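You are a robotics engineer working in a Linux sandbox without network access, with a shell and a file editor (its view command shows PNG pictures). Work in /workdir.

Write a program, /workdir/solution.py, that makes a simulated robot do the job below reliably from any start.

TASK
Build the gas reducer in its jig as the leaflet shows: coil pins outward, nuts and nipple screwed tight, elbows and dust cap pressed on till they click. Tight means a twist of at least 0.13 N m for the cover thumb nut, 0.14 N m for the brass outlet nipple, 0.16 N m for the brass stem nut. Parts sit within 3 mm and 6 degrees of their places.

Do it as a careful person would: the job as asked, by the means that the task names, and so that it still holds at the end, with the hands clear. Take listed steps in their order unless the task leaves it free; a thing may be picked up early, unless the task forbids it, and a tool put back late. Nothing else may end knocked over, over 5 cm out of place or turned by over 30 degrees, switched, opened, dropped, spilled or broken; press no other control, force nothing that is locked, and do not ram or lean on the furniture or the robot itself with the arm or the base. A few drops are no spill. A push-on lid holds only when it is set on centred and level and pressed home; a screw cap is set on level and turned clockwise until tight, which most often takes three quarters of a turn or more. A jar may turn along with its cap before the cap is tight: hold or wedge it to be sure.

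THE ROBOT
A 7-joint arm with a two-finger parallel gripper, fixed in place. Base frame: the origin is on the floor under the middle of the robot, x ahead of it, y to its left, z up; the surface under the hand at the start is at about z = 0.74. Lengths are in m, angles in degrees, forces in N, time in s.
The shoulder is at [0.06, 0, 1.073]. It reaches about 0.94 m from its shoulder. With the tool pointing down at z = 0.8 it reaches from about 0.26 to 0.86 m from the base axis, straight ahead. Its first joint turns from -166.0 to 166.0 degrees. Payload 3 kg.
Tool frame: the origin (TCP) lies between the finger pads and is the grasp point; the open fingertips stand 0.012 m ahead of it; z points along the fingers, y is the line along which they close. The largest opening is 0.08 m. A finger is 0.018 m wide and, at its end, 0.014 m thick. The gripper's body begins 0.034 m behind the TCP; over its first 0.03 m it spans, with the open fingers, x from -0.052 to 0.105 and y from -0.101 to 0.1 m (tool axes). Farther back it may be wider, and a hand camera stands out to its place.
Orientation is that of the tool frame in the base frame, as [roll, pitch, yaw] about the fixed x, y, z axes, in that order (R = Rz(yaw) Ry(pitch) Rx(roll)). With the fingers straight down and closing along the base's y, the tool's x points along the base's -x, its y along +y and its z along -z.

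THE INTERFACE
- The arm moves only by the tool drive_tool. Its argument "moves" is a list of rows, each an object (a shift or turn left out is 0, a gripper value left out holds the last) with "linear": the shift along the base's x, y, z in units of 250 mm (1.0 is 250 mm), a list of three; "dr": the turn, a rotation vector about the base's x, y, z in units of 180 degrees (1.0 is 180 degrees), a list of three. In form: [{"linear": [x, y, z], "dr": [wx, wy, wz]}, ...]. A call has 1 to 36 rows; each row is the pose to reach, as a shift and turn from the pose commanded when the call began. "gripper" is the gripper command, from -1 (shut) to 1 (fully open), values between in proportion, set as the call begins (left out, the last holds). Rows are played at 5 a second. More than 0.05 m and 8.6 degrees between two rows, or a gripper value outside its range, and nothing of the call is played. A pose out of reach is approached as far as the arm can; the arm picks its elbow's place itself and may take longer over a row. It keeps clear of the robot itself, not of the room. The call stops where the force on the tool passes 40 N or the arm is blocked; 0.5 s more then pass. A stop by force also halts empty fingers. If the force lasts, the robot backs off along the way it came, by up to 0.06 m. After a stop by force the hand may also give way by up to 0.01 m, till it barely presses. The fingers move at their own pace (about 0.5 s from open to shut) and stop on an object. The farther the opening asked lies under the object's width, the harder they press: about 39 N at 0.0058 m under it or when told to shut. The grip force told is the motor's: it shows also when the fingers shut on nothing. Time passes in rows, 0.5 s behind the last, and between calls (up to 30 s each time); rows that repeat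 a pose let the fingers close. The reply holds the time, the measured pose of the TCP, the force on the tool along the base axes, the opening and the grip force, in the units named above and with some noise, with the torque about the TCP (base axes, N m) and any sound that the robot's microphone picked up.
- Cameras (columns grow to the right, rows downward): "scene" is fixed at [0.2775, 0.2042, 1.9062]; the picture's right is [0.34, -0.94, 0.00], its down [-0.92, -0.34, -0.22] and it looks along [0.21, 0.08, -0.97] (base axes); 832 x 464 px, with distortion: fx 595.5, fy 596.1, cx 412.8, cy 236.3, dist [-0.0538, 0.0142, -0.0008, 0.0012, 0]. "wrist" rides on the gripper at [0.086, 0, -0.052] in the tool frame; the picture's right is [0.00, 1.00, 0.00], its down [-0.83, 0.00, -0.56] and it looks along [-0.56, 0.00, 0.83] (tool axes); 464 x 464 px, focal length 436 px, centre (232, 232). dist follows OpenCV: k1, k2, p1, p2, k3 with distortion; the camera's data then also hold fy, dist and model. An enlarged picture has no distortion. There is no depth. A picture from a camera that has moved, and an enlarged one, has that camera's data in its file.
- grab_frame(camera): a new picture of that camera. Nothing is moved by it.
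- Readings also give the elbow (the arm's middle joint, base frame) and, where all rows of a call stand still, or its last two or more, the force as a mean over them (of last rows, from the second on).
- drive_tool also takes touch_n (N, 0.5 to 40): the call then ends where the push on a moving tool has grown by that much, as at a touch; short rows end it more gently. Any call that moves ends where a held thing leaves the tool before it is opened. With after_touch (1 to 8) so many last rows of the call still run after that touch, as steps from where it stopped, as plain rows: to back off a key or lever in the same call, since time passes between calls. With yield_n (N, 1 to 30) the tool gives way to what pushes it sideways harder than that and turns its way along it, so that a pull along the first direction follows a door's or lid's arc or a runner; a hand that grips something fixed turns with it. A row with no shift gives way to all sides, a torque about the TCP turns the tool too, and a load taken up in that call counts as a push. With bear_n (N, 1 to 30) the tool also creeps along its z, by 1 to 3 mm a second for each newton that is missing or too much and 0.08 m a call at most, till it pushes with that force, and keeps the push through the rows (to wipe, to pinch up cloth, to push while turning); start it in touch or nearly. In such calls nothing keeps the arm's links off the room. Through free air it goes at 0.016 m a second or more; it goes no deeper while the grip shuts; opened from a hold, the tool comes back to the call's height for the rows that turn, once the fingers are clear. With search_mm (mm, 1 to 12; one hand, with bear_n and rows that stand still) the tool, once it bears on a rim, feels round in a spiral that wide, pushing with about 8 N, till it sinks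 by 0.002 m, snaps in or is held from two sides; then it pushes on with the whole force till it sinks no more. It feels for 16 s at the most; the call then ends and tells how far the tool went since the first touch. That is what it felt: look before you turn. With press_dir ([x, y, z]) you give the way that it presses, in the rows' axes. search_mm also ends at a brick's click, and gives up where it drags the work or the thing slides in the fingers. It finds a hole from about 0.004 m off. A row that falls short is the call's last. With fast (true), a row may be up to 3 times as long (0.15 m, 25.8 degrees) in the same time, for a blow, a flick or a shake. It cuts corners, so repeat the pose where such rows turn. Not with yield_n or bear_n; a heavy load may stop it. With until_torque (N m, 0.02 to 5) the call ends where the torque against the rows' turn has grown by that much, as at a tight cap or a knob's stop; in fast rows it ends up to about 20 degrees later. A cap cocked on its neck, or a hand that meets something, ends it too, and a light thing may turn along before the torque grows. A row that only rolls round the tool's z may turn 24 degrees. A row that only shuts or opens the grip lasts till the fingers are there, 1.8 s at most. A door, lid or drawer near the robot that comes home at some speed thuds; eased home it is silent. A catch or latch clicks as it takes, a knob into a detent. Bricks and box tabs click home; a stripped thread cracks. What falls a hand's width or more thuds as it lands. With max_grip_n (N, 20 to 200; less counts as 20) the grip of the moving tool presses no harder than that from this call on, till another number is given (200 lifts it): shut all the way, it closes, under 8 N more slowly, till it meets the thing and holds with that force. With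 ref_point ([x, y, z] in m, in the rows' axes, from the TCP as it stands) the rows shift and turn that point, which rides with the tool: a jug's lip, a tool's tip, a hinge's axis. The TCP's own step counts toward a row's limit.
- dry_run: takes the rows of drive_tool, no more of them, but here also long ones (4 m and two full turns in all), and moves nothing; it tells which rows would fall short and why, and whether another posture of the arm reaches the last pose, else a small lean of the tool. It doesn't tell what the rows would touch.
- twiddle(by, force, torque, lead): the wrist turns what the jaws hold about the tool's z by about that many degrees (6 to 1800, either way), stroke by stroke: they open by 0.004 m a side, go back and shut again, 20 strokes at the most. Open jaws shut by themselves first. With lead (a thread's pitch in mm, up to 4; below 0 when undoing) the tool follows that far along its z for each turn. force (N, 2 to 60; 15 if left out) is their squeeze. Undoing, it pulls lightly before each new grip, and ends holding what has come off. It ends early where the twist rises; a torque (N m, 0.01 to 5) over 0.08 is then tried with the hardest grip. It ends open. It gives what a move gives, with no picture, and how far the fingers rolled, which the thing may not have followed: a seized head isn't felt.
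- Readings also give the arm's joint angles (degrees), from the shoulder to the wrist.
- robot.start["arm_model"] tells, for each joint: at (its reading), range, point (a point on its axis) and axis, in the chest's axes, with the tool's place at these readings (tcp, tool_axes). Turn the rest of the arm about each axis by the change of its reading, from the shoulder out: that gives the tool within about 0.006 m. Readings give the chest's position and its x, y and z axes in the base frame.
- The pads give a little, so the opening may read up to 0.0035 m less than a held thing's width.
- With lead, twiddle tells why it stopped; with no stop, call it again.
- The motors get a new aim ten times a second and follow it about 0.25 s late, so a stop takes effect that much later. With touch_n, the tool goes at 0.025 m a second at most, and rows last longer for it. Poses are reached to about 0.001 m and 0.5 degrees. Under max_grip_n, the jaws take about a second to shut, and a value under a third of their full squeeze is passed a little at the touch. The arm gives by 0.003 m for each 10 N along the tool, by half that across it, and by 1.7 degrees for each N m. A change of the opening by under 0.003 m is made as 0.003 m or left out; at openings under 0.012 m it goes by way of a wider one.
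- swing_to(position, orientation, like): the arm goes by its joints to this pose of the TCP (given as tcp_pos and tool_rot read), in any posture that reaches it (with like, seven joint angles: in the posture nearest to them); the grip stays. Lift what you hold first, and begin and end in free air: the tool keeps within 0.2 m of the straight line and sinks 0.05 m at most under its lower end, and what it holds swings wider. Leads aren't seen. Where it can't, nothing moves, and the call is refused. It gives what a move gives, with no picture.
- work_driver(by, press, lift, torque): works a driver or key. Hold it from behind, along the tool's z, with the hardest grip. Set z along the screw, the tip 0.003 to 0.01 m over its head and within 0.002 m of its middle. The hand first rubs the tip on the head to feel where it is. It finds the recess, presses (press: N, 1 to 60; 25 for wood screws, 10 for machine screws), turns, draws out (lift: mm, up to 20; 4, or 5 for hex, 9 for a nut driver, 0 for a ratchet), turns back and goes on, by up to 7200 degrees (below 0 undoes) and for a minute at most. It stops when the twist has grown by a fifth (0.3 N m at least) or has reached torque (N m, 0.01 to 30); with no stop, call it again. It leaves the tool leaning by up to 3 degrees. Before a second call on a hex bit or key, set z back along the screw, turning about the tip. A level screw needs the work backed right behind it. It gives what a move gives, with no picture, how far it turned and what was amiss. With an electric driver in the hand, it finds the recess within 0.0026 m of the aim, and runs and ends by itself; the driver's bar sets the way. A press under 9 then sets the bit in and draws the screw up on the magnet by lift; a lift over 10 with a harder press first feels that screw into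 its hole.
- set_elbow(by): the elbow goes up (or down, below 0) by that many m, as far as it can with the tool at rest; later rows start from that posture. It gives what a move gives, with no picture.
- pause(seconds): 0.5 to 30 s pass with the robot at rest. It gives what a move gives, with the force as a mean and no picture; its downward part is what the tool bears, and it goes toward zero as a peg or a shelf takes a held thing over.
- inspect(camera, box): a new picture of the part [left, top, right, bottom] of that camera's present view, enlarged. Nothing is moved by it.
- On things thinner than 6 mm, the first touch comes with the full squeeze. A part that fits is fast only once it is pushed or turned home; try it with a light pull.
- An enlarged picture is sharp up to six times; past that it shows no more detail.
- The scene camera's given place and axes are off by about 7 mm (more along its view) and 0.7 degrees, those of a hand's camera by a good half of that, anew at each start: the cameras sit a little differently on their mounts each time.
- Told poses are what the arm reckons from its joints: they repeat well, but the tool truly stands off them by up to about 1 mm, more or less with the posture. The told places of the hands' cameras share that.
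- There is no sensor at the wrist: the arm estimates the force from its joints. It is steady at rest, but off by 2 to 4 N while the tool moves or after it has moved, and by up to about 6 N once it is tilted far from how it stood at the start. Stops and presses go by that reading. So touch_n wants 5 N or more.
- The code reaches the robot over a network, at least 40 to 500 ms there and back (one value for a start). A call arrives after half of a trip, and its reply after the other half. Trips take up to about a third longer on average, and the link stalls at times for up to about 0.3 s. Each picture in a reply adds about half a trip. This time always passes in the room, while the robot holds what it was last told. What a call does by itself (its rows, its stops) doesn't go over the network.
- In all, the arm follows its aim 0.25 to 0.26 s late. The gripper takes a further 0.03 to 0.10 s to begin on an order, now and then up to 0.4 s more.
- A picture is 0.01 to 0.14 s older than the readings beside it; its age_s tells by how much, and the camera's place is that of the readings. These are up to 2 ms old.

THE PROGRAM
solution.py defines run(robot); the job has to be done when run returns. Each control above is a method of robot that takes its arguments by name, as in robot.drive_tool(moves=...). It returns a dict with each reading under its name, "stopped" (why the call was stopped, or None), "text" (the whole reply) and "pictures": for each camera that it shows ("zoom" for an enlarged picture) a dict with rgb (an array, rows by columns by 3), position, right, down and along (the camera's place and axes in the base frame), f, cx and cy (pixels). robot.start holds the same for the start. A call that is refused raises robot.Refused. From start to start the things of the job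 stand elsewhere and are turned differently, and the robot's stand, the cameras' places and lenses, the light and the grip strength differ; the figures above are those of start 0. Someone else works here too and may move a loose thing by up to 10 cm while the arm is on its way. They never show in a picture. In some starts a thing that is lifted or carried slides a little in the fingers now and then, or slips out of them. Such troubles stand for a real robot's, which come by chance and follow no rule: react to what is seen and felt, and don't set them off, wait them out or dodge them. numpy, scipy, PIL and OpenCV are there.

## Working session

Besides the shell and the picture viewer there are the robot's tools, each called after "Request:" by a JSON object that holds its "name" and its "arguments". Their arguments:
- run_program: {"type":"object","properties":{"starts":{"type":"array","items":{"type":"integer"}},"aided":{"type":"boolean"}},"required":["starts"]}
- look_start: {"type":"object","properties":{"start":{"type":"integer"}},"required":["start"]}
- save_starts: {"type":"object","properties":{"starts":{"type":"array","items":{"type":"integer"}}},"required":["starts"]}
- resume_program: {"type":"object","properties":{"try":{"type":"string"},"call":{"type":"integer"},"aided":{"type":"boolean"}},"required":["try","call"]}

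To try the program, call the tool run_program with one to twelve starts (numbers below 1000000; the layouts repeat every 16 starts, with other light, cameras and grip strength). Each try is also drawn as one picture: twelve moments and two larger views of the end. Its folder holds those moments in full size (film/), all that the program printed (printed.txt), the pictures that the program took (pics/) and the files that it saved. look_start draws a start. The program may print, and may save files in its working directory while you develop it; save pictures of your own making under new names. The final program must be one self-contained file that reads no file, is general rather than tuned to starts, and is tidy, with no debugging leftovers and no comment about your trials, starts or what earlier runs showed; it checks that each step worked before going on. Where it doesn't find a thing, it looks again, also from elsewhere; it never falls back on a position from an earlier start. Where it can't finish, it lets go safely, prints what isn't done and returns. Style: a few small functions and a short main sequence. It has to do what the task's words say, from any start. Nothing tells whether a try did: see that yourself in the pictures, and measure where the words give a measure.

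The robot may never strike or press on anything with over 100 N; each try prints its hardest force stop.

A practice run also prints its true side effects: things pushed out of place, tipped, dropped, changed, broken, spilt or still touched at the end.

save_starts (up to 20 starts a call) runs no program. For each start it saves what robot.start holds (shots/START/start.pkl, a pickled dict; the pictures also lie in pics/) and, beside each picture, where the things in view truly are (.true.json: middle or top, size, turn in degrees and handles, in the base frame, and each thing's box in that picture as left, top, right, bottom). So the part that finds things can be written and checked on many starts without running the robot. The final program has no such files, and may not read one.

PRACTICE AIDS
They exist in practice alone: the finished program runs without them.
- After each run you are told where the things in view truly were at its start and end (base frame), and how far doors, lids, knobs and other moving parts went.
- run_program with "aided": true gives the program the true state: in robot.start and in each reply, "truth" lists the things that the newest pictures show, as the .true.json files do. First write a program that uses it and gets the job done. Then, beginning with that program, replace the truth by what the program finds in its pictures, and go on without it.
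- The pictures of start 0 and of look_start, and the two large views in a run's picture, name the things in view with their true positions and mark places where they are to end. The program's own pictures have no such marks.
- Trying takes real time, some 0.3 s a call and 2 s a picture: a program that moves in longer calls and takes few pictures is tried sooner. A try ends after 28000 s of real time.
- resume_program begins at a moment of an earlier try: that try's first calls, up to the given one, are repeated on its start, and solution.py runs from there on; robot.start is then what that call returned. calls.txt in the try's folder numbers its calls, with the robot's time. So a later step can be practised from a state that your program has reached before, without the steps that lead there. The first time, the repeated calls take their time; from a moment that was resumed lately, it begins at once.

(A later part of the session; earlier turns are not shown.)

```bash
cd /workdir && cat dev/hooks.py dev/cfg.py dev/exp22.py dev/exp21.py dev/sheet.py dev/tools.py; ls dev; ls runs/022* | head -30
```

```text
# ======== dev hooks
import pickle, time
np.set_printoptions(precision=2, suppress=True, linewidth=200)
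_n=[0]; PICS=[]; LOUD=[True]
def _overlay(view,shape,pose,im,col):
    seen=inv(view.pose)@pose
    p,t=view.visible(shape,seen)
    if len(p):
      for u in view.pixels(apply(seen,p)): cv2.circle(im,tuple(np.round(u*8).astype(int)),8,col,-1,cv2.LINE_AA,3)
def _shot(view,shape,pose,others,text):
    _n[0]+=1
    im=np.clip(view.rgb[...,::-1]*1.3,0,255).astype(np.uint8)
    if shape is not None: _overlay(view,shape+others.plain().at(inv(pose)),pose,im,(0,255,255))
    cv2.putText(im,text,(3,456),0,.6,(255,255,255),2); cv2.imwrite(f'm{_n[0]:03d}.jpg',im); return f'm{_n[0]}'
_measure=measure
def measure(view,shape,pose,frame,spread,others=Shape()):
    out,m=_measure(view,shape,pose,frame,spread,others)
    LAST.append((view,(out@inv(pose)@frame-frame)[:3,3],round(m,2))); del LAST[:-9]
    if LOUD[0]:
        D=inv(frame)@out@inv(pose)@frame
        print('  ',_shot(view,shape,out,others,f'{m:.2f}'),'d',D[:3,3],turn_of(D),'match',round(m,2))
    return out,m
_recognise=Bench.recognise; RECS=[]
def _rec(self,centre,radius):
    LOUD[0]=False; t0=time.process_time(); before=list(self.things)
    t=_recognise(self,centre,radius); LOUD[0]=True
    v=View(PICS[-1],self.arm.correction)
    RECS.append(dict(pic=PICS[-1],centre=centre,radius=radius,things=[(x.part.name,x.pose) for x in before],pose=self.arm.pose,gap=self.arm.gap,green=self.green,top=np.packbits(self.bare),got=t and (t.part.name,t.pose,t.match)))
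    m=_shot(v,t and t.part.shape,t and t.pose,Shape(),f'{t.part.name} {t.match:.2f}' if t else 'none')
    print(' rec',m,np.round(centre[:2]),round(radius),t and (t.part.name,round(t.match,2),'tilt',round(angle(t.pose[:3,2],(0,0,1)))),round(time.process_time()-t0,1))
    return t
Bench.recognise=_rec
_fit=fit
def fit(sights,spread,*a):
    x,m=_fit(sights,spread,*a)
    if len(spread)==12: print('calib',x,m); pickle.dump([s[0].picture for s in sights],open('calib.pkl','wb'))
    return x,m
class Spy:
    def __init__(s,r): s.r=r; s.start=r.start; s.Refused=r.Refused; s.n=0; s.t=0
    def __getattr__(s,name):
        def call(**k):
            r=getattr(s.r,name)(**k); s.n+=1; s.last=r
            if name in('inspect','grab_frame'): PICS[:]=PICS[-60:]+list(r['pictures'].values())
            elif name=='dry_run':
                if 'every row is in reach' not in r['text']: print('    dry',r['text'][:300].replace('\n',' | '))
            else:
                s.t=r['time']
                extra=[l for l in r['text'].split('\n') if l.split(':')[0] not in('time','tcp_pos','tool_rot','contact_force','wrist_torque','finger_gap','gripper_force','joint angles','elbow',"joints allow a turn about the tool's z of",'chest position','chest axes','mean force')]
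                extra=list(dict.fromkeys(extra)); o={a:(round(float(b),2) if isinstance(b,float) else b) for a,b in k.items() if a!='moves'}
                extra=[e for e in extra if not e.startswith('stops so far')]
                if extra or (o and (list(o)!=['gripper'] or o['gripper']==-1)) or VERBOSE: print(f'    #{s.n}',name[:5],o,'t',r['time'],np.array(r['tcp_pos'])*1000,'F',r['contact_force'],'gap',round(r['finger_gap']*1000,1),r['gripper_force'],'j',np.round(r['joint angles']).astype(int),' | '.join(e.replace('the force on the tool changed by as much as was asked; the commanded pose now lies on the row\'s line, as far along as the tool got','TOUCH')[:260] for e in extra))
            return r
        return call
VERBOSE=False
def state(b):
    return dict(fix={n:b.fixtures.get(s) for n,s in (('JIG',JIG),('RACK',RACK),('LEAFLET',LEAFLET),('GASKET_REST',GASKET_REST))},things=[(t.part.name,t.pose,t.match,t.fitted) for t in b.things],corr=b.arm.correction,mount=b.arm.mount,level=b.level,green=b.green,bare=b.bare,clutter=b.clutter,pose=b.arm.pose,joints=b.arm.joints)
def quiet(f):
    def run(robot):
        import sys,io,traceback
        out=sys.stdout; log=open('log.txt','w',buffering=1); sys.stdout=log; t0=time.time(); robot=Spy(robot)
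        try: f(robot)
        except Exception: traceback.print_exc(file=log); print(traceback.format_exc()[-300:],file=out)
        finally: print('END real',round(time.time()-t0),'cpu',round(time.process_time()),'robot',robot.t); sys.stdout=out; log.close()
    return run
_plan=plan
def plan(bench,thing,goal,lean):
    t0=time.process_time(); way,final=_plan(bench,thing,goal,lean)
    print('== plan',thing.part.name,final,'t',bench.arm.robot.t,'#',bench.arm.robot.n,'at',thing.middle().round(),'tilt',round(angle(thing.pose[:3,2],(0,0,1))),*(('tool',leaning(way.tool).round(),'->',way.target[:3,3].round(),leaning(way.end()).round(),'w',way.width,'e %.1f cpu %.1f'%(way.effort,time.process_time()-t0)) if way else ('NO WAY',)))
    pickle.dump(dict(state=state(bench)),open(f'state{bench.arm.robot.n}.pkl','wb')) if SAVE else 0
    return way,final
SAVE=True
_rough=rough_grasp
def rough_grasp(bench,thing):
    way=_rough(bench,thing); print('== rough',leaning(way.tool).round(),'w %.0f e %.1f'%(way.width,way.effort)); return way
_lower=lower
def lower(bench,thing,target,*a):
    ok=_lower(bench,thing,target,*a); print('  lowered',ok,'off',(thing.pose-target)[:3,3].round(1),'z',round(thing.pose[2,3]-bench.level,1)); return ok
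_inspect=Bench.inspect; LAST=[]
def _ins(self,thing):
    LOUD[0]=False; LAST.clear(); seen=_inspect(self,thing); LOUD[0]=True
    v=LAST[-1][0]; A=self.arm.pose; L=thing.part.like(seen.pose,thing.pose)
    m=_shot(v,thing.part.shape,seen.pose,self.hiding(thing).around(thing.middle(),200),f'{seen.match:.2f}')
    print('  ',m,'hand' if thing.held is not None else 'check','d',((seen.middle()-thing.middle())@A[:3,:3]).round(1),(turn_of(L@inv(thing.pose))@A[:3,:3]).round(1),'drift',(LAST[0][1]@A[:3,:3]).round(1),'matches',np.array([x[2] for x in LAST]))
    return seen
Bench.inspect=_ins
_settle=settle
def settle(view,thing,reach,others):
    loud=LOUD[0]; LOUD[0]=False; seen=_settle(view,thing,reach,others); LOUD[0]=loud
    if loud: print('  ',_shot(view,thing.part.shape,seen.pose,others,f'{seen.match:.2f}'),'look d',(seen.middle()-thing.middle()).round(1),'match %.2f'%seen.match)
    return seen
_survey=Bench.survey
def _sv(b):
    keep=[]; _c=b.chart
    def chart(v): keep.append(v.picture); return _c(v)
    b.chart=chart
    try: _survey(b)
    finally: pickle.dump(dict(state=state(b),recs=RECS,views=keep),open('survey.pkl','wb')); b.chart=_c
    print('survey',b.arm.robot.t,'missing',[p.name for p in PARTS if len(b.loose(p))<sum(s.part is p for s in STEPS)],'extra',[(p.name,[round(t.match,2) for t in b.loose(p)]) for p in PARTS if len(b.loose(p))>sum(s.part is p for s in STEPS)],'weak',[(t.part.name,round(t.match,2)) for t in b.things if t.match<.35])
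Bench.survey=_sv
run=quiet(run)
_tumbled=tumbled
def tumbled(view,part,ground):
    LOUD[0]=False; t0=time.process_time(); t=_tumbled(view,part,ground); LOUD[0]=True
    print('  ',_shot(view,part.shape,t.pose,Shape(),f'{part.name} {t.match:.2f}'),'tumbled',ground.round(),'->',t.middle().round(),'tilt',round(angle(t.pose[:3,2],(0,0,1))),'match %.2f cpu %.1f'%(t.match,time.process_time()-t0))
    pickle.dump(dict(pic=view.picture,corr=view.correction,part=part.name,ground=ground,got=(t.pose,t.match)),open(f'tumb{_n[0]}.pkl','wb'))
    return t
_changes=changes
def changes(view,before,region,size):
    out=list(_changes(view,before,region,size)); _n[0]+=1
    im=np.hstack([view.rgb[...,::-1],before.rgb[...,::-1]]).copy()
    for p in out: cv2.circle(im,p,int(size),(0,255,255),1)
    cv2.imwrite(f'm{_n[0]:03d}.jpg',im); print(f'   m{_n[0]} changes',out)
    pickle.dump(dict(pic=view.picture,before=before.picture,corr=view.correction,region=region,size=size),open(f'chg{_n[0]}.pkl','wb'))
    return out
_second=Bench.second_look
def _sl(self,thing,first):
    t=_second(self,thing,first); v=View(PICS[-1],self.arm.correction)
    print('  ',_shot(v,t.part.shape,t.pose,Shape(),f'{t.match:.2f}'),'second look',t.middle().round(),'tilt',round(angle(t.pose[:3,2],(0,0,1))),'match %.2f'%t.match); return t
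Bench.second_look=_sl
SEED=5; TORQUE=(24,30,22); EARLY=(32,35,39,42,45); LIMIT=1300
import os,re
def number():
    m=re.search(r'start(\d+)',os.getcwd()); return int(m.group(1)) if m else -1
DROPS=[0]; RNG=np.random.default_rng(number()+SEED); SKIP=[False]
_bring=bring
def bring(bench,thing,way,slack):
    if DROPS[0]<=0 or thing.pose[2,2]<0.9 and RNG.random()<.6: return _bring(bench,thing,way,slack)
    DROPS[0]-=1; arm=bench.arm
    relief, body = bench.relief(thing), thing.part.points
    poses=arm.path(route(arm,raised(way.end(),8-relief.clearance(way.target,body)),relief,apply(thing.held,body)),25)
    z0=arm.pose[2,3]; k=int(RNG.integers(2,max(3,len(poses)-1)))
    arm.drive(poses[:k])
    if arm.pose[2,3]-z0>45 and thing.part.radius<50:
        y,p,r=leaning(arm.aim); arm.go(shift(*arm.aim[:3,3])@downward(y,p+RNG.uniform(-25,25),r+RNG.uniform(-12,12)))
    print('DROP',thing.part.name,'at',arm.pose[:3,3].round(),'in jig',apply(inv(bench.fixtures[JIG]),arm.pose[:3,3]).round())
    arm.grip(80)
    raise Trouble('injected slip')
_install=install
def install(bench,thing,step,way):
    if step.twist and SKIP[0] and DROPS[0]<=0:
        set_aside(bench,thing); thing.pose=bench.arm.pose@thing.held; let_go(bench,thing); return True
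    return _install(bench,thing,step,way)
def probe(arm,name):
    R=arm.robot; arm.grip(0); out=[]; a0=leaning(arm.pose)[0]
    for k,d in enumerate([0,0]+[1]*10+[2]*8+[0]):
        c=shift(*arm.aim[:3,3]); arm.drive([c@turn(z=-d)@inv(c)@arm.aim]*3)
        out.append('%.1f:%.2f'%(wrap(a0-leaning(arm.pose)[0]),R.last['wrist_torque'][2]))
    g=R.last['gripper_force']; arm.grip(arm.gap+9); arm.drive([arm.aim]*3)
    print('PROBE',name,'grip',g,' '.join(out),'open',R.last['wrist_torque'][2])
def torque_test(bench):
    global screw_tight
    _screw=screw_tight
    def screw_tight(arm,step):
        try: _screw(arm,step)
        except Trouble as t: print('SCREW',t)
        print('TEXT',arm.robot.last['text'][-500:].replace('\n',' | '))
        probe(arm,step.part.name)
        for f in (60,15):
            arm.read(arm.robot.twiddle(by=200,force=f,torque=step.twist,lead=step.pitch))
    return [(STEPS[i],0) for i in (17,18,19,12,14)]
def run(robot):
    n=number(); bench=Bench(Arm(robot)); bench.survey()
    if n in TORQUE: todo=torque_test(bench)
    else:
        SKIP[0]=True
        todo=[(s,2 if s.twist else 1) for s in STEPS[:8]] if n in EARLY else [(s,2 if s.part in (CAP,COIL,STEM_NUT) else 1) for s in STEPS[11:16]+STEPS[17:]]
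    for step,drops in todo:
        DROPS[0]=drops
        if robot.t>LIMIT: break
        try: fit_part(bench,step); print('DONE',step.part.name,robot.t)
        except Trouble as t:
            print('FAILED',step.part.name,t)
            bench.arm.go(raised(bench.arm.aim,80),gap=80)
    bench.arm.go(raised(bench.arm.aim,80),gap=80)
run=quiet(run)
def run(robot):
    bench=Bench(Arm(robot)); bench.survey()
    for step in STEPS:
        try: fit_part(bench,step); print('DONE',step.part.name,robot.t)
        except Trouble as t:
            print('FAILED',step.part.name,t)
            bench.arm.go(raised(bench.arm.aim,80),gap=80)
    bench.arm.go(raised(bench.arm.aim,80),gap=80)
run=quiet(run)
import sys,cv2,numpy as np
def sheet(files,out,cols=4,size=464,flip=False,labels=None):
    ims=[]
    for n,f in enumerate(files):
        im=cv2.imread(f) if isinstance(f,str) else f
        if im is None: im=np.zeros((size,size,3),np.uint8)
        s=size/max(im.shape[:2]); im=cv2.resize(im,None,fx=s,fy=s,interpolation=cv2.INTER_AREA if s<1 else cv2.INTER_CUBIC)
        if flip: im=im[::-1,::-1]
        c=np.zeros((size,size,3),np.uint8); c[:im.shape[0],:im.shape[1]]=im[:size,:size]
        t=labels[n] if labels else (f.split('/')[-1][:-4] if isinstance(f,str) else str(n))
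        cv2.putText(c,t,(3,14),0,.5,(0,255,255),1); ims.append(c)
    while len(ims)%cols: ims.append(np.zeros_like(ims[0]))
    cv2.imwrite(out,np.vstack([np.hstack(ims[i:i+cols]) for i in range(0,len(ims),cols)]))
if __name__=='__main__':
    sheet(sys.argv[4:],sys.argv[1],int(sys.argv[2]),int(sys.argv[3]))
import sys,pickle; sys.path.insert(0,'/workdir/dev')
from lib import *
from sheet import sheet
def mosaic_view(path,n=4,corr=np.eye(4)):
    d=pickle.load(open(path,'rb')); t=d['tiles']; c=dict(t[n+1]); c['cx']=c['cy']=232*n
    c['rgb']=np.vstack([np.hstack([t[j*n+i]['rgb'] for i in range(n)]) for j in range(n)]); return View(c,corr)
def overlay(view,shape,seen,s=1,gain=1.3,im=None,col=(0,255,255)):
    if im is None:
        im=np.clip(view.rgb[...,::-1]*gain,0,255).astype(np.uint8); im=cv2.resize(im,None,fx=s,fy=s,interpolation=cv2.INTER_CUBIC)
    p,t=view.visible(shape,seen)
    if len(p):
      for u in view.pixels(apply(seen,p)): cv2.circle(im,tuple(np.round(((u+.5)*s-.5)*8).astype(int)),9,col,-1,cv2.LINE_AA,3)
    return im
def dimfit(views,make,D,seen,spread,widths,free=None,sig=1.0,x0=None):
    """make(D)->shape (or list per view); seen(i,x)->pose in camera."""
    keys=[k for k in D if free is None or k in free]; D0=dict(D); n=len(spread)
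    x=np.zeros(n+len(keys)); 
    if x0 is not None: x[:n]=x0
    prior=np.diag(1/np.square(list(spread)+[sig]*len(keys)))
    cur=lambda x:{**D0,**{k:D0[k]+x[n+j] for j,k in enumerate(keys)}}
    for width in widths:
        terms=[]; shapes=[make(cur(x+d)) for d in 1e-3*np.eye(len(x))[n:]]; shape=make(cur(x))
        for i,v in enumerate(views):
            S=seen(i,x[:n]); eye=inv(S)[:3,3]; P,T=shape.edges(eye)
            m=edge_marks(v,shape,S,2.5*width)
            if not m: continue
            pts,pix,nor,off,w,sc=m
            keep=v.shows(v.pixels(apply(S,P))); keep[keep]=~shape.hides(P[keep],eye)
            mv=[v.pixels(apply(seen(i,x[:n]+d),pts))-pix for d in 1e-3*np.eye(n)]
            for sh in shapes:
                Q=sh.edges(eye)[0]
                mv.append(v.pixels(apply(S,Q[keep]))-pix if len(Q)==len(P) else 0*pix)
            terms.append((np.einsum('kni,ni->nk',mv,nor)/1e-3,off,w,max(.7,width*sc)))
        step=np.zeros(len(x))
        for _ in range(8):
            A,b,M=prior.copy(),-prior@x,[]
            for J,off,w,bl in terms:
                pull=w*np.exp(-.5*((off-(J@step)[:,None])/bl)**2); M.append(pull.max(1).mean())
                pull/=(pull.sum(1,keepdims=True)+.15)*(2*bl)**2
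                A+=J.T@(J*pull.sum(1,keepdims=True)); b+=J.T@(pull*off).sum(1)
            step=np.linalg.solve(A,b)
        x=x+step
    print('match',np.round(M,2),'x',np.round(x[:n],2))
    sd=np.sqrt(np.diag(np.linalg.inv(A)))[n:]
    print(', '.join(f'{k}={v:.2f}'+('?' if k in keys and sd[keys.index(k)]>.1 else '') for k,v in cur(x).items()))
    return x[:n],cur(x)
class FakeArm:
    gap=80
def load_bench(S,arm=None):
    if arm is None:
        arm=Arm.__new__(Arm); arm.pose=arm.aim=S['pose']; arm.joints=S['joints']; arm.gap=80; arm.mount=S['mount']; arm.reaches=lambda s:True
    arm.correction=S['corr']; b=Bench(arm); b.level,b.green,b.bare,b.clutter=S['level'],S['green'],S['bare'],S['clutter']
    b.fixtures={globals()[n]:p for n,p in S['fix'].items() if p is not None}
    b.things=[Thing(next(p for p in PARTS if p.name==n),*r) for n,*r in S['things']]
    return b
import json,glob,re
def run_pics(run):
    """call number -> picture dict"""
    calls=[int(l.split()[0]) for l in open(run+'/calls.txt') if 'inspect' in l or 'grab_frame' in l]
    files=sorted(f for f in glob.glob(run+'/pics/*.png') if not f.split('/')[-1].startswith('000_'))
    return dict(zip(calls,files))
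def pic(f):
    d=json.load(open(f[:-4]+'.json')); d['rgb']=cv2.imread(f)[...,::-1].copy(); return d
def st(run,n): return pickle.load(open(f'{run}/state{n}.pkl','rb'))['state']
np.set_printoptions(precision=2,suppress=True,linewidth=200)
base0.py
brief.py
build.sh
cfg.py
dbg1.py
drops.py
exp18.py
exp19.py
exp20.py
exp20a.py
exp21.py
exp22.py
fit2.py
fit3.py
fitjig.py
fitjig2.py
fitparts.py
hand.py
hooks.py
jig.pkl
leaf.py
lib.py
meas.py
names.py
old_work.py
plan.py
rec.py
rests.py
sheet.py
sub.py
sw.py
t1.py
t1a.py
t1b.py
t2.py
t3.py
t4.py
tools.py
tri.py
truth.py
var.py
var2.py
var3.py
runs/022_start22:
calib.pkl
calls.txt
film
film.png
log.txt
m001.jpg
m002.jpg
m003.jpg
m004.jpg
m005.jpg
m006.jpg
m007.jpg
m008.jpg
m009.jpg
m010.jpg
m011.jpg
m012.jpg
m013.jpg
m014.jpg
m015.jpg
m016.jpg
m017.jpg
m018.jpg
m019.jpg
m020.jpg
m021.jpg
m022.jpg
m023.jpg
m024.jpg
```

```bash
cd /workdir && p(){ echo "=== $1 L$2"; sed -n "$2,\$p" runs/022_start$1/log.txt | awk '/^(DONE|FAILED)/{print; exit} {print}' | grep -v "^    #" | grep -v "^    dry" | cut -c1-170 | head -${3:-40}; }; p 35 58; p 35 294; p 39 27; p 45 50
```

```text
=== 35 L58
== plan valve seat True t 297.7 # 142 at [777. 213. 748.] tilt 0 tool [153.  -0.   0.] -> [402. 447. 764.] [150.   0.   0.] w 16 e 1.5 cpu 0.6
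   m34 look d [-0.   0.9 -0. ] match 0.66
DROP valve seat at [496. 422. 857.] in jig [ 52.  49. 118.]
Trying again, since injected slip.
   m35 changes []
   m36 changes [(206, 146), (207, 177), (235, 157)]
   m37 tumbled [415. 376. 764.] -> [414. 379. 771.] tilt 69 match 0.58 cpu 2.1
   m38 tumbled [418. 395. 764.] -> [417. 382. 740.] tilt 89 match 0.23 cpu 2.3
   m39 tumbled [398. 386. 764.] -> [404. 375. 735.] tilt 87 match 0.32 cpu 2.1
   m40 second look [414. 379. 772.] tilt 69 match 0.56
   m41 d [ 0.24 -0.14 -0.  ] [ 0.   -0.    0.02] match 0.34
== plan valve seat False t 350.2 # 169 at [414. 379. 772.] tilt 69 NO WAY
Trying again, since the hand cannot get at the valve seat.
   m42 changes []
   m43 changes [(205, 148), (235, 140), (227, 170)]
   m44 tumbled [416. 377. 764.] -> [414. 379. 771.] tilt 69 match 0.58 cpu 2.1
   m45 tumbled [396. 376. 764.] -> [386. 371. 812.] tilt 93 match 0.37 cpu 2.1
   m46 tumbled [405. 394. 764.] -> [414. 380. 746.] tilt 85 match 0.43 cpu 2.1
   m47 second look [414. 380. 771.] tilt 69 match 0.37
   m48 d [-0.2   0.12  0.  ] [ 0.   -0.    0.01] match 0.34
== plan valve seat False t 381.9 # 186 at [414. 380. 771.] tilt 69 NO WAY
Trying again, since the hand cannot get at the valve seat.
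   m49 changes []
   m50 changes [(205, 148), (236, 147), (176, 137)]
   m51 tumbled [416. 378. 764.] -> [414. 379. 771.] tilt 69 match 0.60 cpu 2.0
   m52 tumbled [396. 381. 764.] -> [404. 376. 739.] tilt 87 match 0.37 cpu 2.2
   m53 tumbled [432. 368. 772.] -> [434. 360. 812.] tilt 96 match 0.39 cpu 2.1
   m54 second look [414. 379. 771.] tilt 69 match 0.58
   m55 d [-0.07 -0.09 -0.  ] [ 0.   -0.   -0.01] match 0.35
Trying again, since the hand cannot get at the valve seat.
   m56 changes []
   m57 changes [(207, 150), (181, 133), (238, 151)]
   m58 tumbled [415. 379. 764.] -> [414. 379. 771.] tilt 69 match 0.60 cpu 2.2
   m59 tumbled [426. 367. 792.] -> [434. 360. 813.] tilt 96 match 0.40 cpu 2.2
   m60 tumbled [396. 383. 764.] -> [404. 375. 732.] tilt 86 match 0.37 cpu 2.3
   m61 second look [414. 379. 771.] tilt 69 match 0.44
   m62 d [-0.18  0.12  0.  ] [ 0.   -0.    0.01] match 0.34
== plan valve seat False t 445.4 # 220 at [414. 379. 771.] tilt 69 NO WAY
Trying again, since the hand cannot get at the valve seat.
   m63 changes []
=== 35 L294
== plan wide spring True t 1256.6 # 688 at [691.  98. 750.] tilt 0 tool [124.  -0.  -0.] -> [424. 424. 800.] [120.   0.   0.] w 18.8 e 0.0 cpu 0.4
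   m211 look d [-0.2  1.  -0. ] match 0.43
DROP wide spring at [561. 317. 847.] in jig [172.  20. 107.]
Trying again, since injected slip.
 rec m212 [702. 452.] 11 None 2.7
 rec m213 [701. 452.] 11 None 1.9
 rec m214 [337. 541.] 33 None 0.1
 rec m215 [473. 513.] 15 None 0.3
   m216 changes []
   m217 changes [(303, 362), (267, 358), (339, 360)]
   m218 tumbled [380. 545. 744.] -> [386. 542. 748.] tilt 73 match 0.14 cpu 0.9
   m219 tumbled [405. 537. 744.] -> [393. 549. 732.] tilt 106 match 0.15 cpu 1.0
   m220 tumbled [356. 540. 760.] -> [349. 533. 769.] tilt 123 match 0.13 cpu 1.0
   m221 tumbled [337. 541. 740.] -> [318. 530. 767.] tilt 81 match 0.10 cpu 0.8
   m222 tumbled [476. 515. 740.] -> [477. 501. 750.] tilt 105 match 0.09 cpu 0.9
   m223 tumbled [707. 453. 740.] -> [702. 457. 738.] tilt 84 match 0.31 cpu 0.9
   m224 second look [695. 453. 749.] tilt 90 match 0.33
   m225 d [-0.15  0.04 -0.  ] [ 0.   -0.   -0.04] match 0.28
== plan wide spring False t 1325.3 # 729 at [695. 453. 749.] tilt 90 NO WAY
Trying again, since the hand cannot get at the wide spring.
 rec m226 [701. 453.] 10 None 1.9
 rec m227 [701. 452.] 11 None 1.8
 rec m228 [700. 452.] 11 None 2.8
 rec m229 [337. 541.] 34 None 0.1
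 rec m230 [473. 515.] 15 None 0.1
   m231 changes []
   m232 changes [(305, 362), (268, 358), (342, 357)]
   m233 tumbled [378. 547. 744.] -> [385. 550. 733.] tilt 73 match 0.13 cpu 0.8
   m234 tumbled [405. 538. 744.] -> [392. 552. 726.] tilt 107 match 0.14 cpu 0.8
   m235 tumbled [355. 533. 772.] -> [341. 533. 767.] tilt 112 match 0.15 cpu 0.8
   m236 tumbled [337. 541. 740.] -> [341. 526. 762.] tilt 74 match 0.10 cpu 0.9
   m237 tumbled [477. 516. 740.] -> [481. 501. 745.] tilt 68 match 0.09 cpu 0.7
   m238 tumbled [706. 453. 740.] -> [703. 458. 737.] tilt 84 match 0.32 cpu 0.8
   m239 second look [694. 453. 750.] tilt 90 match 0.34
   m240 d [ 0.18  0.18 -0.  ] [ 0.   -0.   -0.02] match 0.28
== plan wide spring False t 1375.1 # 761 at [694. 453. 750.] tilt 90 NO WAY
Trying again, since the hand cannot get at the wide spring.
 rec m241 [700. 453.] 11 None 1.7
 rec m242 [701. 452.] 11 None 1.7
 rec m243 [701. 451.] 10 None 2.0
=== 39 L27
== plan narrow spring True t 195.2 # 79 at [ 563. -344.  748.] tilt 0 tool [89. -0.  0.] -> [601. -31. 763.] [90.  0. -0.] w 13.5 e 0.0 cpu 0.3
   m25 look d [0.2 0.4 0. ] match 0.51
DROP narrow spring at [ 608. -118.  847.] in jig [117.   8. 108.]
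Trying again, since injected slip.
 rec m26 [ 642. -148.] 11 ('narrow spring', 0.36, 'tilt', 90) 4.6
   m27 d [-0.08 -0.09  0.  ] [ 0.   -0.    0.01] match 0.41
== plan narrow spring False t 232.7 # 95 at [ 643. -149.  745.] tilt 90 NO WAY
Trying again, since the hand cannot get at the narrow spring.
 rec m28 [ 642. -148.] 11 ('narrow spring', 0.39, 'tilt', 85) 4.6
   m29 d [-0.02  0.02  0.  ] [ 0.   -0.    0.01] match 0.41
== plan narrow spring False t 249.7 # 102 at [ 644. -149.  746.] tilt 85 NO WAY
Trying again, since the hand cannot get at the narrow spring.
 rec m30 [ 642. -147.] 11 ('thumb nut', 0.22, 'tilt', 90) 4.4
   m31 changes [(341, 181), (348, 202), (334, 160)]
   m32 tumbled [ 641. -152.  757.] -> [ 651. -145.  722.] tilt 107 match 0.30 cpu 0.8
   m33 tumbled [ 668. -150.  739.] -> [ 647. -151.  764.] tilt 91 match 0.13 cpu 0.8
   m34 tumbled [ 626. -148.  739.] -> [ 635. -152.  766.] tilt 90 match 0.25 cpu 0.7
   m35 changes [(382, 327), (0, 174), (451, 141)]
   m36 tumbled [599. 100. 833.] -> [611. 127. 777.] tilt 27 match 0.27 cpu 0.8
   m37 tumbled [ 649. -142.  743.] -> [ 646. -155.  729.] tilt 99 match 0.37 cpu 0.5
   m38 tumbled [482. 112. 749.] -> [482. 114. 737.] tilt 24 match 0.37 cpu 0.8
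   m39 second look [484. 111. 744.] tilt 16 match 0.20
   m40 second look [ 644. -149.  744.] tilt 95 match 0.34
   m41 d [ 0.15 -0.27 -0.  ] [ 0.   -0.   -0.01] match 0.42
Trying again, since the hand cannot get at the narrow spring.
   m42 changes [(342, 181), (349, 202), (328, 164)]
   m43 tumbled [ 640. -151.  757.] -> [ 649. -146.  731.] tilt 75 match 0.29 cpu 0.7
   m44 tumbled [ 667. -149.  739.] -> [ 650. -150.  750.] tilt 100 match 0.16 cpu 0.7
   m45 tumbled [ 621. -157.  759.] -> [ 646. -148.  736.] tilt 85 match 0.28 cpu 0.7
   m46 changes [(0, 168), (58, 137)]
   m47 tumbled [ 642. -139.  749.] -> [ 647. -156.  724.] tilt 108 match 0.33 cpu 0.4
   m48 tumbled [ 599. -100.  787.] -> [599. -92. 800.] tilt 21 match 0.38 cpu 0.8
   m49 second look [600. -94. 793.] tilt 20 match 0.21
   m50 second look [ 646. -151.  730.] tilt 108 match 0.21
   m51 second look [ 643. -148.  749.] tilt 76 match 0.26
   m52 second look [ 644. -148.  743.] tilt 85 match 0.29
   m53 d [0.02 0.45 0.  ] [ 0.   -0.    0.03] match 0.41
== plan narrow spring False t 345.6 # 155 at [ 644. -148.  743.] tilt 85 NO WAY
Trying again, since the hand cannot get at the narrow spring.
   m54 changes [(342, 178), (343, 200), (313, 250)]
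=== 45 L50
== plan valve seat True t 301.6 # 119 at [609. 445. 748.] tilt 0 tool [174.   0.   0.] -> [472. 447. 764.] [135.  -0.   0.] w 16 e 1.6 cpu 0.6
   m32 look d [-0.3  0.8  0. ] match 0.76
DROP valve seat at [494. 449. 843.] in jig [-18.  17. 104.]
Trying again, since injected slip.
 rec m33 [225. 501.] 87 ('gasket', 0.64, 'tilt', 0) 4.2
 rec m34 [313. 300.] 23 None 0.1
   m35 changes []
   m36 changes [(144, 233), (133, 205), (174, 232)]
   m37 tumbled [543. 420. 762.] -> [542. 416. 772.] tilt 90 match 0.75 cpu 1.9
   m38 tumbled [545. 400. 762.] -> [543. 391. 792.] tilt 77 match 0.34 cpu 1.9
   m39 tumbled [523. 425. 762.] -> [524. 410. 781.] tilt 78 match 0.29 cpu 2.0
   m40 second look [542. 416. 772.] tilt 90 match 0.60
   m41 d [ 0.19  0.19 -0.01] [ 0.   -0.   -0.01] match 0.41
== plan valve seat False t 371.0 # 150 at [542. 416. 772.] tilt 90 NO WAY
Trying again, since the hand cannot get at the valve seat.
   m42 changes []
   m43 changes [(144, 231), (136, 202), (166, 210)]
   m44 tumbled [543. 420. 762.] -> [548. 419. 752.] tilt 102 match 0.51 cpu 2.2
   m45 tumbled [542. 399. 762.] -> [546. 392. 739.] tilt 79 match 0.27 cpu 2.1
   m46 tumbled [525. 410. 762.] -> [521. 405. 741.] tilt 167 match 0.53 cpu 1.9
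   m47 second look [516. 405. 763.] tilt 169 match 0.36
   m48 second look [542. 416. 773.] tilt 90 match 0.60
   m49 d [-0.12  0.01  0.  ] [ 0.   -0.    0.04] match 0.41
== plan valve seat False t 411.2 # 169 at [542. 416. 773.] tilt 90 NO WAY
Trying again, since the hand cannot get at the valve seat.
   m50 changes []
   m51 changes [(144, 234), (129, 208), (161, 209)]
   m52 tumbled [543. 420. 762.] -> [548. 418. 752.] tilt 102 match 0.50 cpu 2.5
   m53 tumbled [546. 400. 770.] -> [551. 406. 793.] tilt 74 match 0.25 cpu 2.4
   m54 tumbled [527. 407. 762.] -> [521. 404. 741.] tilt 167 match 0.52 cpu 2.4
   m55 second look [516. 405. 763.] tilt 167 match 0.36
   m56 second look [542. 416. 771.] tilt 90 match 0.56
   m57 d [-0.32  0.   -0.  ] [ 0.   -0.   -0.01] match 0.41
Trying again, since the hand cannot get at the valve seat.
   m58 changes []
   m59 changes [(144, 233), (133, 205), (163, 209)]
   m60 tumbled [544. 420. 762.] -> [548. 419. 751.] tilt 102 match 0.50 cpu 2.2
   m61 tumbled [545. 400. 762.] -> [539. 391. 804.] tilt 80 match 0.20 cpu 2.3
   m62 tumbled [526. 408. 762.] -> [520. 405. 741.] tilt 167 match 0.52 cpu 2.1
   m63 second look [516. 405. 763.] tilt 166 match 0.37
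```

```bash
cd /workdir && p(){ echo "=== $1 L$2"; sed -n "$2,\$p" runs/022_start$1/log.txt | awk '/^(DONE|FAILED)/{print; exit} {print}' | grep -v "^    #" | grep -v "^    dry" | cut -c1-150 | head -${3:-12}; }; p 45 206 16; p 33 95 16; p 40 98 16; p 36 249 22; p 42 139 20; p 32 100 14; p 32 226 12; p 35 229 12; p 39 153 12; p 36 126 12; p 47 59 14
```

```text
=== 45 L206
== plan gasket True t 961.9 # 414 at [226. 502. 752.] tilt 0 tool [41. -0. -0.] -> [495. 424. 801.] [45.  0.  0.] w 11.2 e 0.0 cpu 0.2
   m143 look d [ 0.4  0.5 -0. ] match 0.60
DROP gasket at [434. 428. 868.] in jig [-46. -41. 128.]
Trying again, since injected slip.
 rec m144 [339. 497.] 49 None 11.4
 rec m145 [429. 559.] 18 None 5.0
 rec m146 [337. 495.] 46 None 11.4
 rec m147 [338. 496.] 48 None 12.6
 rec m148 [428. 559.] 19 None 5.5
 rec m149 [339. 497.] 51 None 12.1
 rec m150 [424. 556.] 19 None 5.2
 rec m151 [279. 518.] 22 None 0.1
   m152 changes []
   m153 changes [(463, 255), (369, 463), (236, 277)]
   m154 tumbled [331. 500. 754.] -> [382. 496. 775.] tilt 18 match 0.37 cpu 2.6
   m155 tumbled [433. 651. 740.] -> [447. 608. 783.] tilt 27 match 0.19 cpu 2.2
=== 33 L95
== plan nipple False t 403.2 # 211 at [696. 245. 748.] tilt 92 tool [19.  0. -2.] -> [ 638. -113.  750.] [ 0. -0. -2.] w 62 e 3.5 cpu 1.4
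   m54 look d [-0.2  0.9 -0. ] match 0.52
   m55 hand d [0.1 0.1 0.1] [-0.7 -0.5 -0.7] drift [-0.  0. -0.] matches [0.   0.5  0.49 0.49]
  lowered True off [ 0.4 -0.5  0.2] z 11.1
   m56 d [0.02 0.22 0.  ] [ 0.   -0.   -0.02] match 0.59
== plan nipple False t 431.1 # 227 at [638. -82. 748.] tilt 92 tool [90. 50. -0.] -> [677. 168. 747.] [105. -42.  -0.] w 15.8 e 10.7 cpu 0.3
   m57 look d [ 0.2 -0.9 -0. ] match 0.55
   m58 hand d [ 0.7 -0.5  0.9] [0.4 0.7 0.2] drift [-0.3  0.3 -0.4] matches [0.7  0.55 0.37 0.55]
  lowered True off [ 0.1  0.2 -0.2] z 7.8
== plan nipple True t 459.0 # 242 at [677. 168. 778.] tilt 0 tool [105.  -0.  -0.] -> [425. 213. 778.] [81.  0.  0.] w 15.8 e 0.1 cpu 0.2
   m59 look d [-0.4  0.2  0. ] match 0.42
DROP nipple at [492. 213. 880.] in jig [ 48. -50. 141.]
Trying again, since injected slip.
   m60 changes []
   m61 changes [(193, 81), (280, 100), (106, 62)]
   m62 tumbled [472. 198. 769.] -> [471. 199. 778.] tilt 92 match 0.49 cpu 6.2
=== 40 L98
== plan copper washer True t 402.9 # 204 at [665. 172. 769.] tilt 0 tool [90. -0. -0.] -> [462. 249. 787.] [90.  0.  0.] w 25 e 1.9 cpu 0.7
   m42 look d [ 0.4  0.1 -0. ] match 0.79
DROP copper washer at [564. 223. 847.] in jig [ 91. -44. 108.]
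Trying again, since injected slip.
   m43 changes []
   m44 tumbled [666. 171. 768.] -> [682. 182. 709.] tilt 11 match 0.29 cpu 0.2
   m45 changes [(115, 111), (129, 142), (149, 112)]
   m46 tumbled [565. 230. 743.] -> [564. 231. 745.] tilt 0 match 0.88 cpu 0.2
   m47 tumbled [556. 260. 795.] -> [553. 245. 806.] tilt 24 match 0.34 cpu 0.2
   m48 tumbled [538. 250. 795.] -> [535. 233. 734.] tilt 33 match 0.23 cpu 0.2
   m49 second look [564. 232. 747.] tilt 6 match 0.63
   m50 d [-0.16  0.01 -0.  ] [ 0.   -0.   -0.01] match 0.48
== plan copper washer False t 440.1 # 230 at [564. 232. 747.] tilt 6 NO WAY
Trying again, since the hand cannot get at the copper washer.
   m51 changes []
   m52 tumbled [666. 171. 768.] -> [681. 181. 714.] tilt 7 match 0.28 cpu 0.2
=== 36 L249
== plan coil True t 1141.7 # 590 at [738. 366. 759.] tilt 0 tool [134.  -0.   0.] -> [458. 462. 785.] [45. -0.  0.] w 40 e 7.0 cpu 0.2
   m120 look d [-0.5  1.8  0. ] match 0.63
DROP coil at [539. 444. 902.] in jig [-33.  45. 163.]
Trying again, since injected slip.
   m121 changes []
   m122 changes [(177, 201), (78, 176), (279, 200)]
   m123 tumbled [550. 371. 773.] -> [583. 378. 737.] tilt 76 match 0.33 cpu 19.0
   m124 tumbled [592. 336. 803.] -> [591. 348. 812.] tilt 104 match 0.31 cpu 20.7
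   m125 tumbled [489. 395. 763.] -> [489. 389. 773.] tilt 84 match 0.32 cpu 19.4
   m126 second look [579. 377. 746.] tilt 83 match 0.12
   m127 second look [488. 393. 754.] tilt 89 match 0.13
   m128 second look [598. 353. 801.] tilt 103 match 0.14
   m129 d [0.22 0.02 0.  ] [0. 0. 0.] match 0.42
   m130 changes []
   m131 changes [(176, 203), (208, 0), (177, 100)]
   m132 tumbled [550. 372. 771.] -> [583. 378. 737.] tilt 76 match 0.36 cpu 19.4
   m133 tumbled [485. 258. 743.] -> [488. 270. 757.] tilt 77 match 0.75 cpu 12.4
   m134 tumbled [524. 317. 793.] -> [503. 317. 764.] tilt 93 match 0.34 cpu 19.2
   m135 second look [498. 281. 765.] tilt 80 match 0.39
== plan coil False t 1403.6 # 682 at [498. 281. 765.] tilt 80 NO WAY
== rough [80. -0.  0.] w 64 e 6.4
   m136 look d [-2.1 -6.9 -0. ] match 0.12
=== 42 L139
== plan gasket True t 607.2 # 289 at [158. 567. 752.] tilt 0 tool [51. -0.  0.] -> [424. 495. 801.] [45.  0. -0.] w 11.2 e 0.0 cpu 0.2
   m72 look d [-0.1 -0.  -0. ] match 0.75
DROP gasket at [251. 525. 866.] in jig [-144. -101.  127.]
Trying again, since injected slip.
 rec m73 [202. 560.] 83 ('gasket', 0.76, 'tilt', 6) 5.6
   m74 d [-0.01 -0.23  0.01] [ 0. -0. -0.] match 0.43
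== plan gasket True t 636.1 # 304 at [202. 563. 749.] tilt 6 tool [141.  -0.   4.] -> [424. 494. 801.] [135.   5.   0.] w 11.2 e 1.2 cpu 0.2
   m75 look d [ 0.3  0.6 -0. ] match 0.69
Trying again, since the fingers met something on the way to the gasket.
 rec m76 [153. 515.] 73 None 1.9
 rec m77 [231. 605.] 68 None 6.6
 rec m78 [158. 609.] 22 None 3.3
 rec m79 [248. 521.] 22 None 4.0
 rec m80 [226. 601.] 7 None 0.1
 rec m81 [153. 515.] 73 None 2.1
 rec m82 [231. 605.] 68 None 7.2
 rec m83 [157. 609.] 21 None 2.9
 rec m84 [248. 521.] 22 None 4.2
 rec m85 [226. 601.] 7 None 0.1
 rec m86 [153. 515.] 73 ('lever', 0.26, 'tilt', 9) 2.0
=== 32 L100
== plan lever True t 502.2 # 209 at [606.  80. 745.] tilt 0 tool [-19.  -0.   0.] -> [495. 425. 781.] [135.  -0.   0.] w 11.2 e 2.3 cpu 0.2
   m49 look d [ 0.3 -0.2  0. ] match 0.37
DROP lever at [532. 367. 847.] in jig [ 67. -15. 108.]
Trying again, since injected slip.
   m50 changes []
   m51 changes [(160, 173), (231, 261), (102, 76)]
   m52 tumbled [527. 390. 761.] -> [516. 373. 794.] tilt 9 match 0.21 cpu 2.0
   m53 tumbled [498. 459. 763.] -> [471. 455. 738.] tilt 11 match 0.25 cpu 2.0
   m54 tumbled [549. 316. 743.] -> [566. 344. 766.] tilt 32 match 0.21 cpu 2.1
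 rec m55 [873. 468.] 17 None 0.4
   m56 d [-0.23 -0.36  0.01] [ 0.   -0.    0.02] match 0.35
   m57 changes []
   m58 changes [(160, 170), (231, 258), (102, 73)]
   m59 tumbled [528. 389. 761.] -> [518. 373. 785.] tilt 11 match 0.23 cpu 2.0
=== 32 L226
== plan cover True t 1270.8 # 527 at [163. 707. 753.] tilt 0 tool [73. -0.  0.] -> [494. 425. 798.] [90. -0.  0.] w 32 e 0.1 cpu 0.3
   m118 look d [ 0.1  0.1 -0. ] match 0.51
DROP cover at [421. 528. 890.] in jig [-124.   21.  151.]
Trying again, since injected slip.
 rec m119 [417. 537.] 61 None 12.7
 rec m120 [492. 576.] 14 None 4.2
 rec m121 [365. 484.] 11 None 5.3
 rec m122 [346. 482.] 7 None 2.3
 rec m123 [442. 545.] 78 None 3.2
 rec m124 [366. 486.] 13 None 4.4
 rec m125 [348. 482.] 8 None 4.4
 rec m126 [440. 544.] 78 None 2.5
=== 35 L229
== plan diaphragm True t 925.5 # 468 at [242. 630. 747.] tilt 0 tool [91. -0. -0.] -> [424. 424. 797.] [90.  0. -0.] w 13 e 0.9 cpu 0.3
   m152 look d [-0.4  0.6  0. ] match 0.56
DROP diaphragm at [363. 517. 875.] in jig [-109.   22.  136.]
Trying again, since injected slip.
 rec m153 [334. 543.] 36 None 0.1
 rec m154 [460. 520.] 19 None 0.1
 rec m155 [346. 532.] 27 None 0.3
 rec m156 [336. 541.] 34 None 0.1
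 rec m157 [462. 517.] 22 None 0.1
 rec m158 [324. 546.] 51 None 0.1
 rec m159 [452. 527.] 10 None 0.4
   m160 changes []
=== 39 L153
== plan lever False t 835.0 # 422 at [729.  53. 745.] tilt 0 NO WAY
== rough [50.  0.  0.] w 37 e 3.7
   m110 look d [-1.3  0.9  0. ] match 0.51
 rec m111 [688. 157.] 42 ('lever', 0.51, 'tilt', 1) 3.6
 rec m112 [503. 195.] 21 None 0.1
 rec m113 [499. 256.] 19 None 0.1
== plan lever True t 853.9 # 437 at [689. 157. 748.] tilt 1 tool [36.  0.  1.] -> [601.  -1. 781.] [-90.   1.   0.] w 11.2 e 4.8 cpu 0.2
   m114 look d [-0.5  1.2 -0. ] match 0.42
DROP lever at [601. -13. 846.] in jig [ 12.   0. 107.]
Trying again, since injected slip.
 rec m115 [503. 195.] 20 None 0.1
 rec m116 [497. 256.] 20 None 0.1
=== 36 L126
== plan nipple False t 527.5 # 252 at [517. 566. 749.] tilt 92 tool [93. -0.  2.] -> [ 88. 590. 750.] [105.   0.   2.] w 62 e 3.8 cpu 1.8
   m69 look d [-1. -0.  0.] match 0.44
DROP nipple at [379. 606. 801.] in jig [-260.   46.   62.]
Trying again, since injected slip.
   m70 changes []
   m71 changes []
 rec m72 [263. 478.] 21 None 0.1
 rec m73 [213. 513.] 16 None 0.1
   m74 d [-0.22  0.02  0.  ] [ 0.   -0.    0.05] match 0.41
   m75 changes []
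   m76 changes []
FAILED nipple no nipple is to be found
=== 47 L59
== plan copper washer True t 311.3 # 144 at [523. 242. 769.] tilt 0 tool [60. -0.  0.] -> [319. 320. 787.] [61. -0.  0.] w 25 e 1.9 cpu 0.7
   m38 look d [ 1.5 -0.1  0. ] match 0.72
DROP copper washer at [402. 303. 847.] in jig [ 70. -52. 108.]
Trying again, since injected slip.
 rec m39 [472. 256.] 12 None 3.2
 rec m40 [473. 258.] 13 None 3.3
 rec m41 [473. 257.] 13 None 3.2
   m42 changes [(335, 139)]
   m43 tumbled [480. 248. 779.] -> [482. 258. 769.] tilt 7 match 0.11 cpu 0.2
   m44 tumbled [524. 243. 768.] -> [526. 249. 735.] tilt 26 match 0.32 cpu 0.2
   m45 changes [(242, 0), (463, 161), (374, 112)]
   m46 tumbled [346. 255. 743.] -> [346. 246. 726.] tilt 20 match 0.16 cpu 0.2
   m47 tumbled [215. 385. 743.] -> [223. 382. 748.] tilt 44 match 0.26 cpu 0.2
   m48 tumbled [285. 343. 785.] -> [294. 353. 808.] tilt 3 match 0.39 cpu 0.2
```

```bash
cd /workdir && r=runs/022_start; python3 dev/sheet.py /tmp/s.png 5 330 ${r}35/m040.jpg ${r}35/m224.jpg ${r}39/m026.jpg ${r}45/m040.jpg ${r}45/m154.jpg ${r}33/m062.jpg ${r}40/m049.jpg ${r}36/m122.jpg ${r}42/m075.jpg ${r}42/m077.jpg ${r}32/m051.jpg ${r}32/m123.jpg ${r}35/m161.jpg ${r}47/m039.jpg ${r}36/m135.jpg && echo ok; grep -n "m1[12][0-9] changes" ${r}39/log.txt | head -3; grep -i -A12 "nipple" ${r}36/printed.txt | head -30
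```

```text
ok
171:   m117 changes [(347, 179)]
173:   m119 changes [(170, 209), (279, 249), (70, 150)]
182:   m128 changes [(346, 178)]
```

View /tmp/s.png

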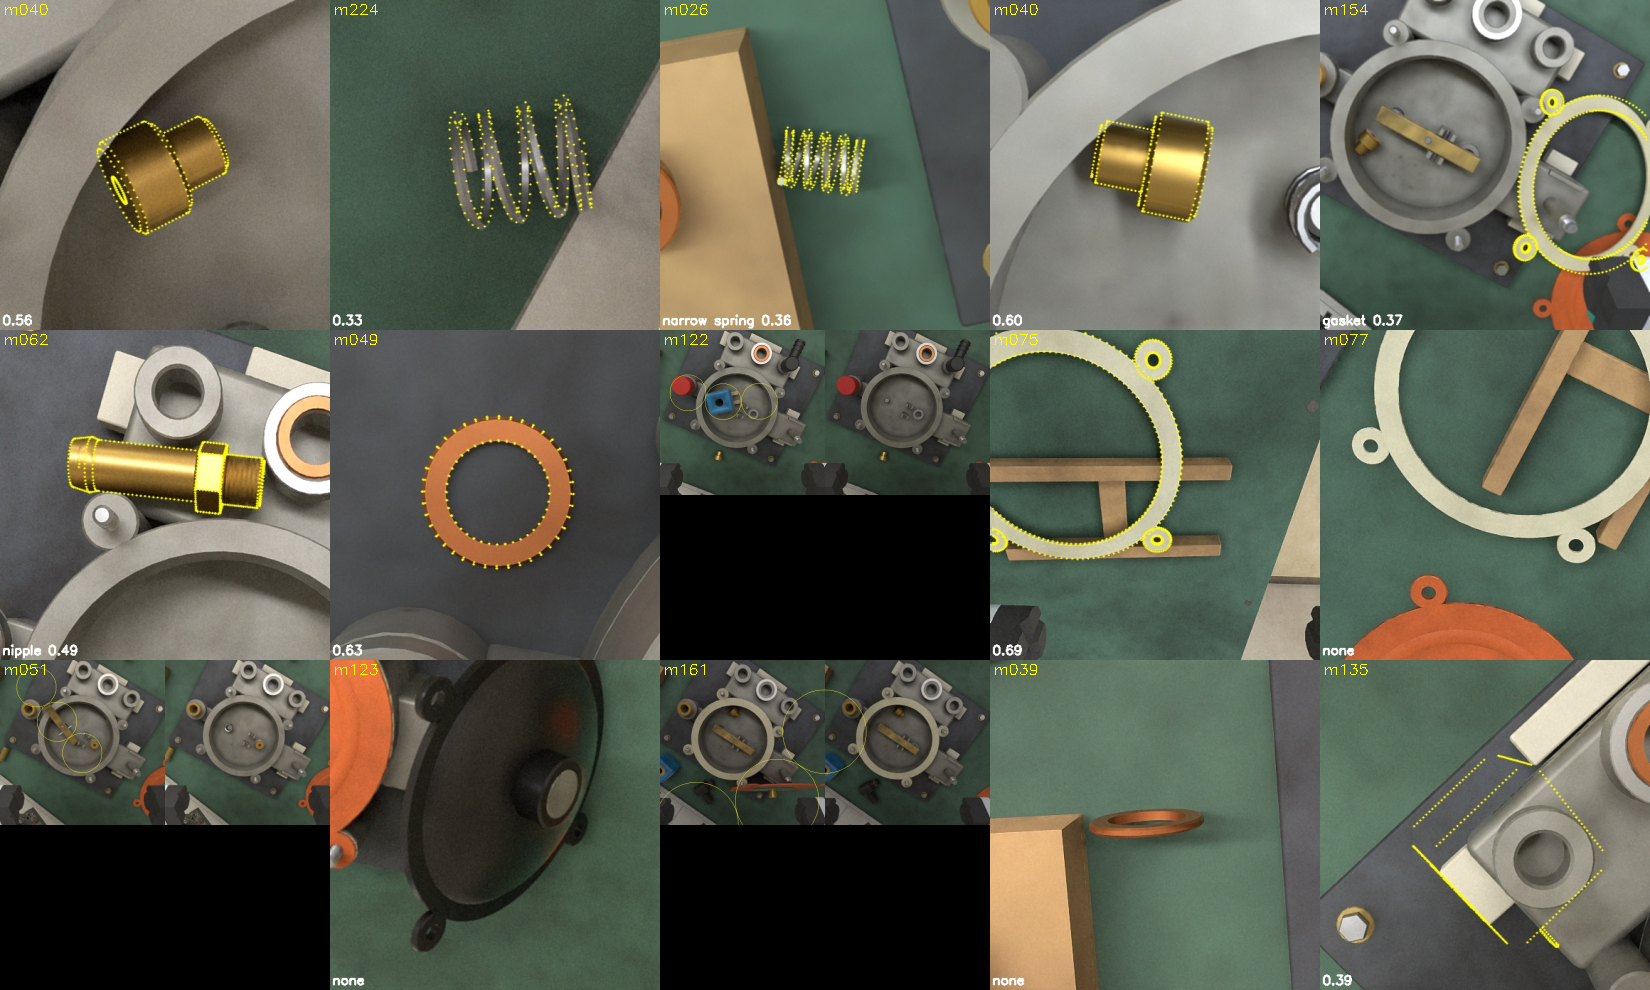

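```bash
cd /workdir && r=runs/022_start; ls ${r}36 | grep -v "^m[0-9]" | tr '\n' ' '; ls ${r}36/film; python3 - <<'E'
import json,glob,collections
c=collections.Counter()
for f in glob.glob('shots/*/pics/*scene.true.json'):
    d=json.load(open(f)); L=d if isinstance(d,list) else d.get('things',d)
    for t in L: c[t['name'] if isinstance(t,dict) else t]+=1
print(c)
E
python3 dev/sheet.py /tmp/s.png 3 560 $(ls ${r}36/film/*.png | sed -n '6p;8p;12p') ${r}32/m052.jpg ${r}39/m120.jpg ${r}36/m123.jpg
```

```text
calib.pkl calls.txt chg121.pkl chg122.pkl chg130.pkl chg131.pkl chg137.pkl chg138.pkl chg146.pkl chg147.pkl chg42.pkl chg47.pkl chg70.pkl chg71.pkl chg75.pkl chg76.pkl chg82.pkl chg86.pkl film film.png log.txt pics printed.txt solution.py state107.pkl state123.pkl state145.pkl state181.pkl state197.pkl state214.pkl state231.pkl state252.pkl state387.pkl state403.pkl state436.pkl state451.pkl state466.pkl state481.pkl state496.pkl state511.pkl state526.pkl state541.pkl state555.pkl state571.pkl state590.pkl state682.pkl state72.pkl state91.pkl survey.pkl tumb123.pkl tumb124.pkl tumb125.pkl tumb132.pkl tumb133.pkl tumb134.pkl tumb139.pkl tumb140.pkl tumb141.pkl tumb148.pkl tumb149.pkl tumb150.pkl tumb43.pkl tumb44.pkl tumb45.pkl tumb46.pkl tumb48.pkl tumb49.pkl tumb50.pkl tumb51.pkl tumb83.pkl tumb84.pkl tumb85.pkl 00_0s.png
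01_51s.png
02_119s.png
03_176s.png
04_258s.png
05_413s.png
06_568s.png
07_867s.png
08_1017s.png
09_1198s.png
10_1485s.png
11_1723s.png
Counter({'cover thumb nut': 64, 'brass valve seat': 16, 'narrow lever spring': 16, 'rocker lever': 16, 'lugged cover gasket': 16, 'main diaphragm': 16, 'wide cover spring': 16, 'domed cover': 16, 'copper outlet washer': 16, 'gauze inlet strainer': 16, 'blue reducer coil': 16, 'steel coil washer': 16, 'water elbow': 16})
```

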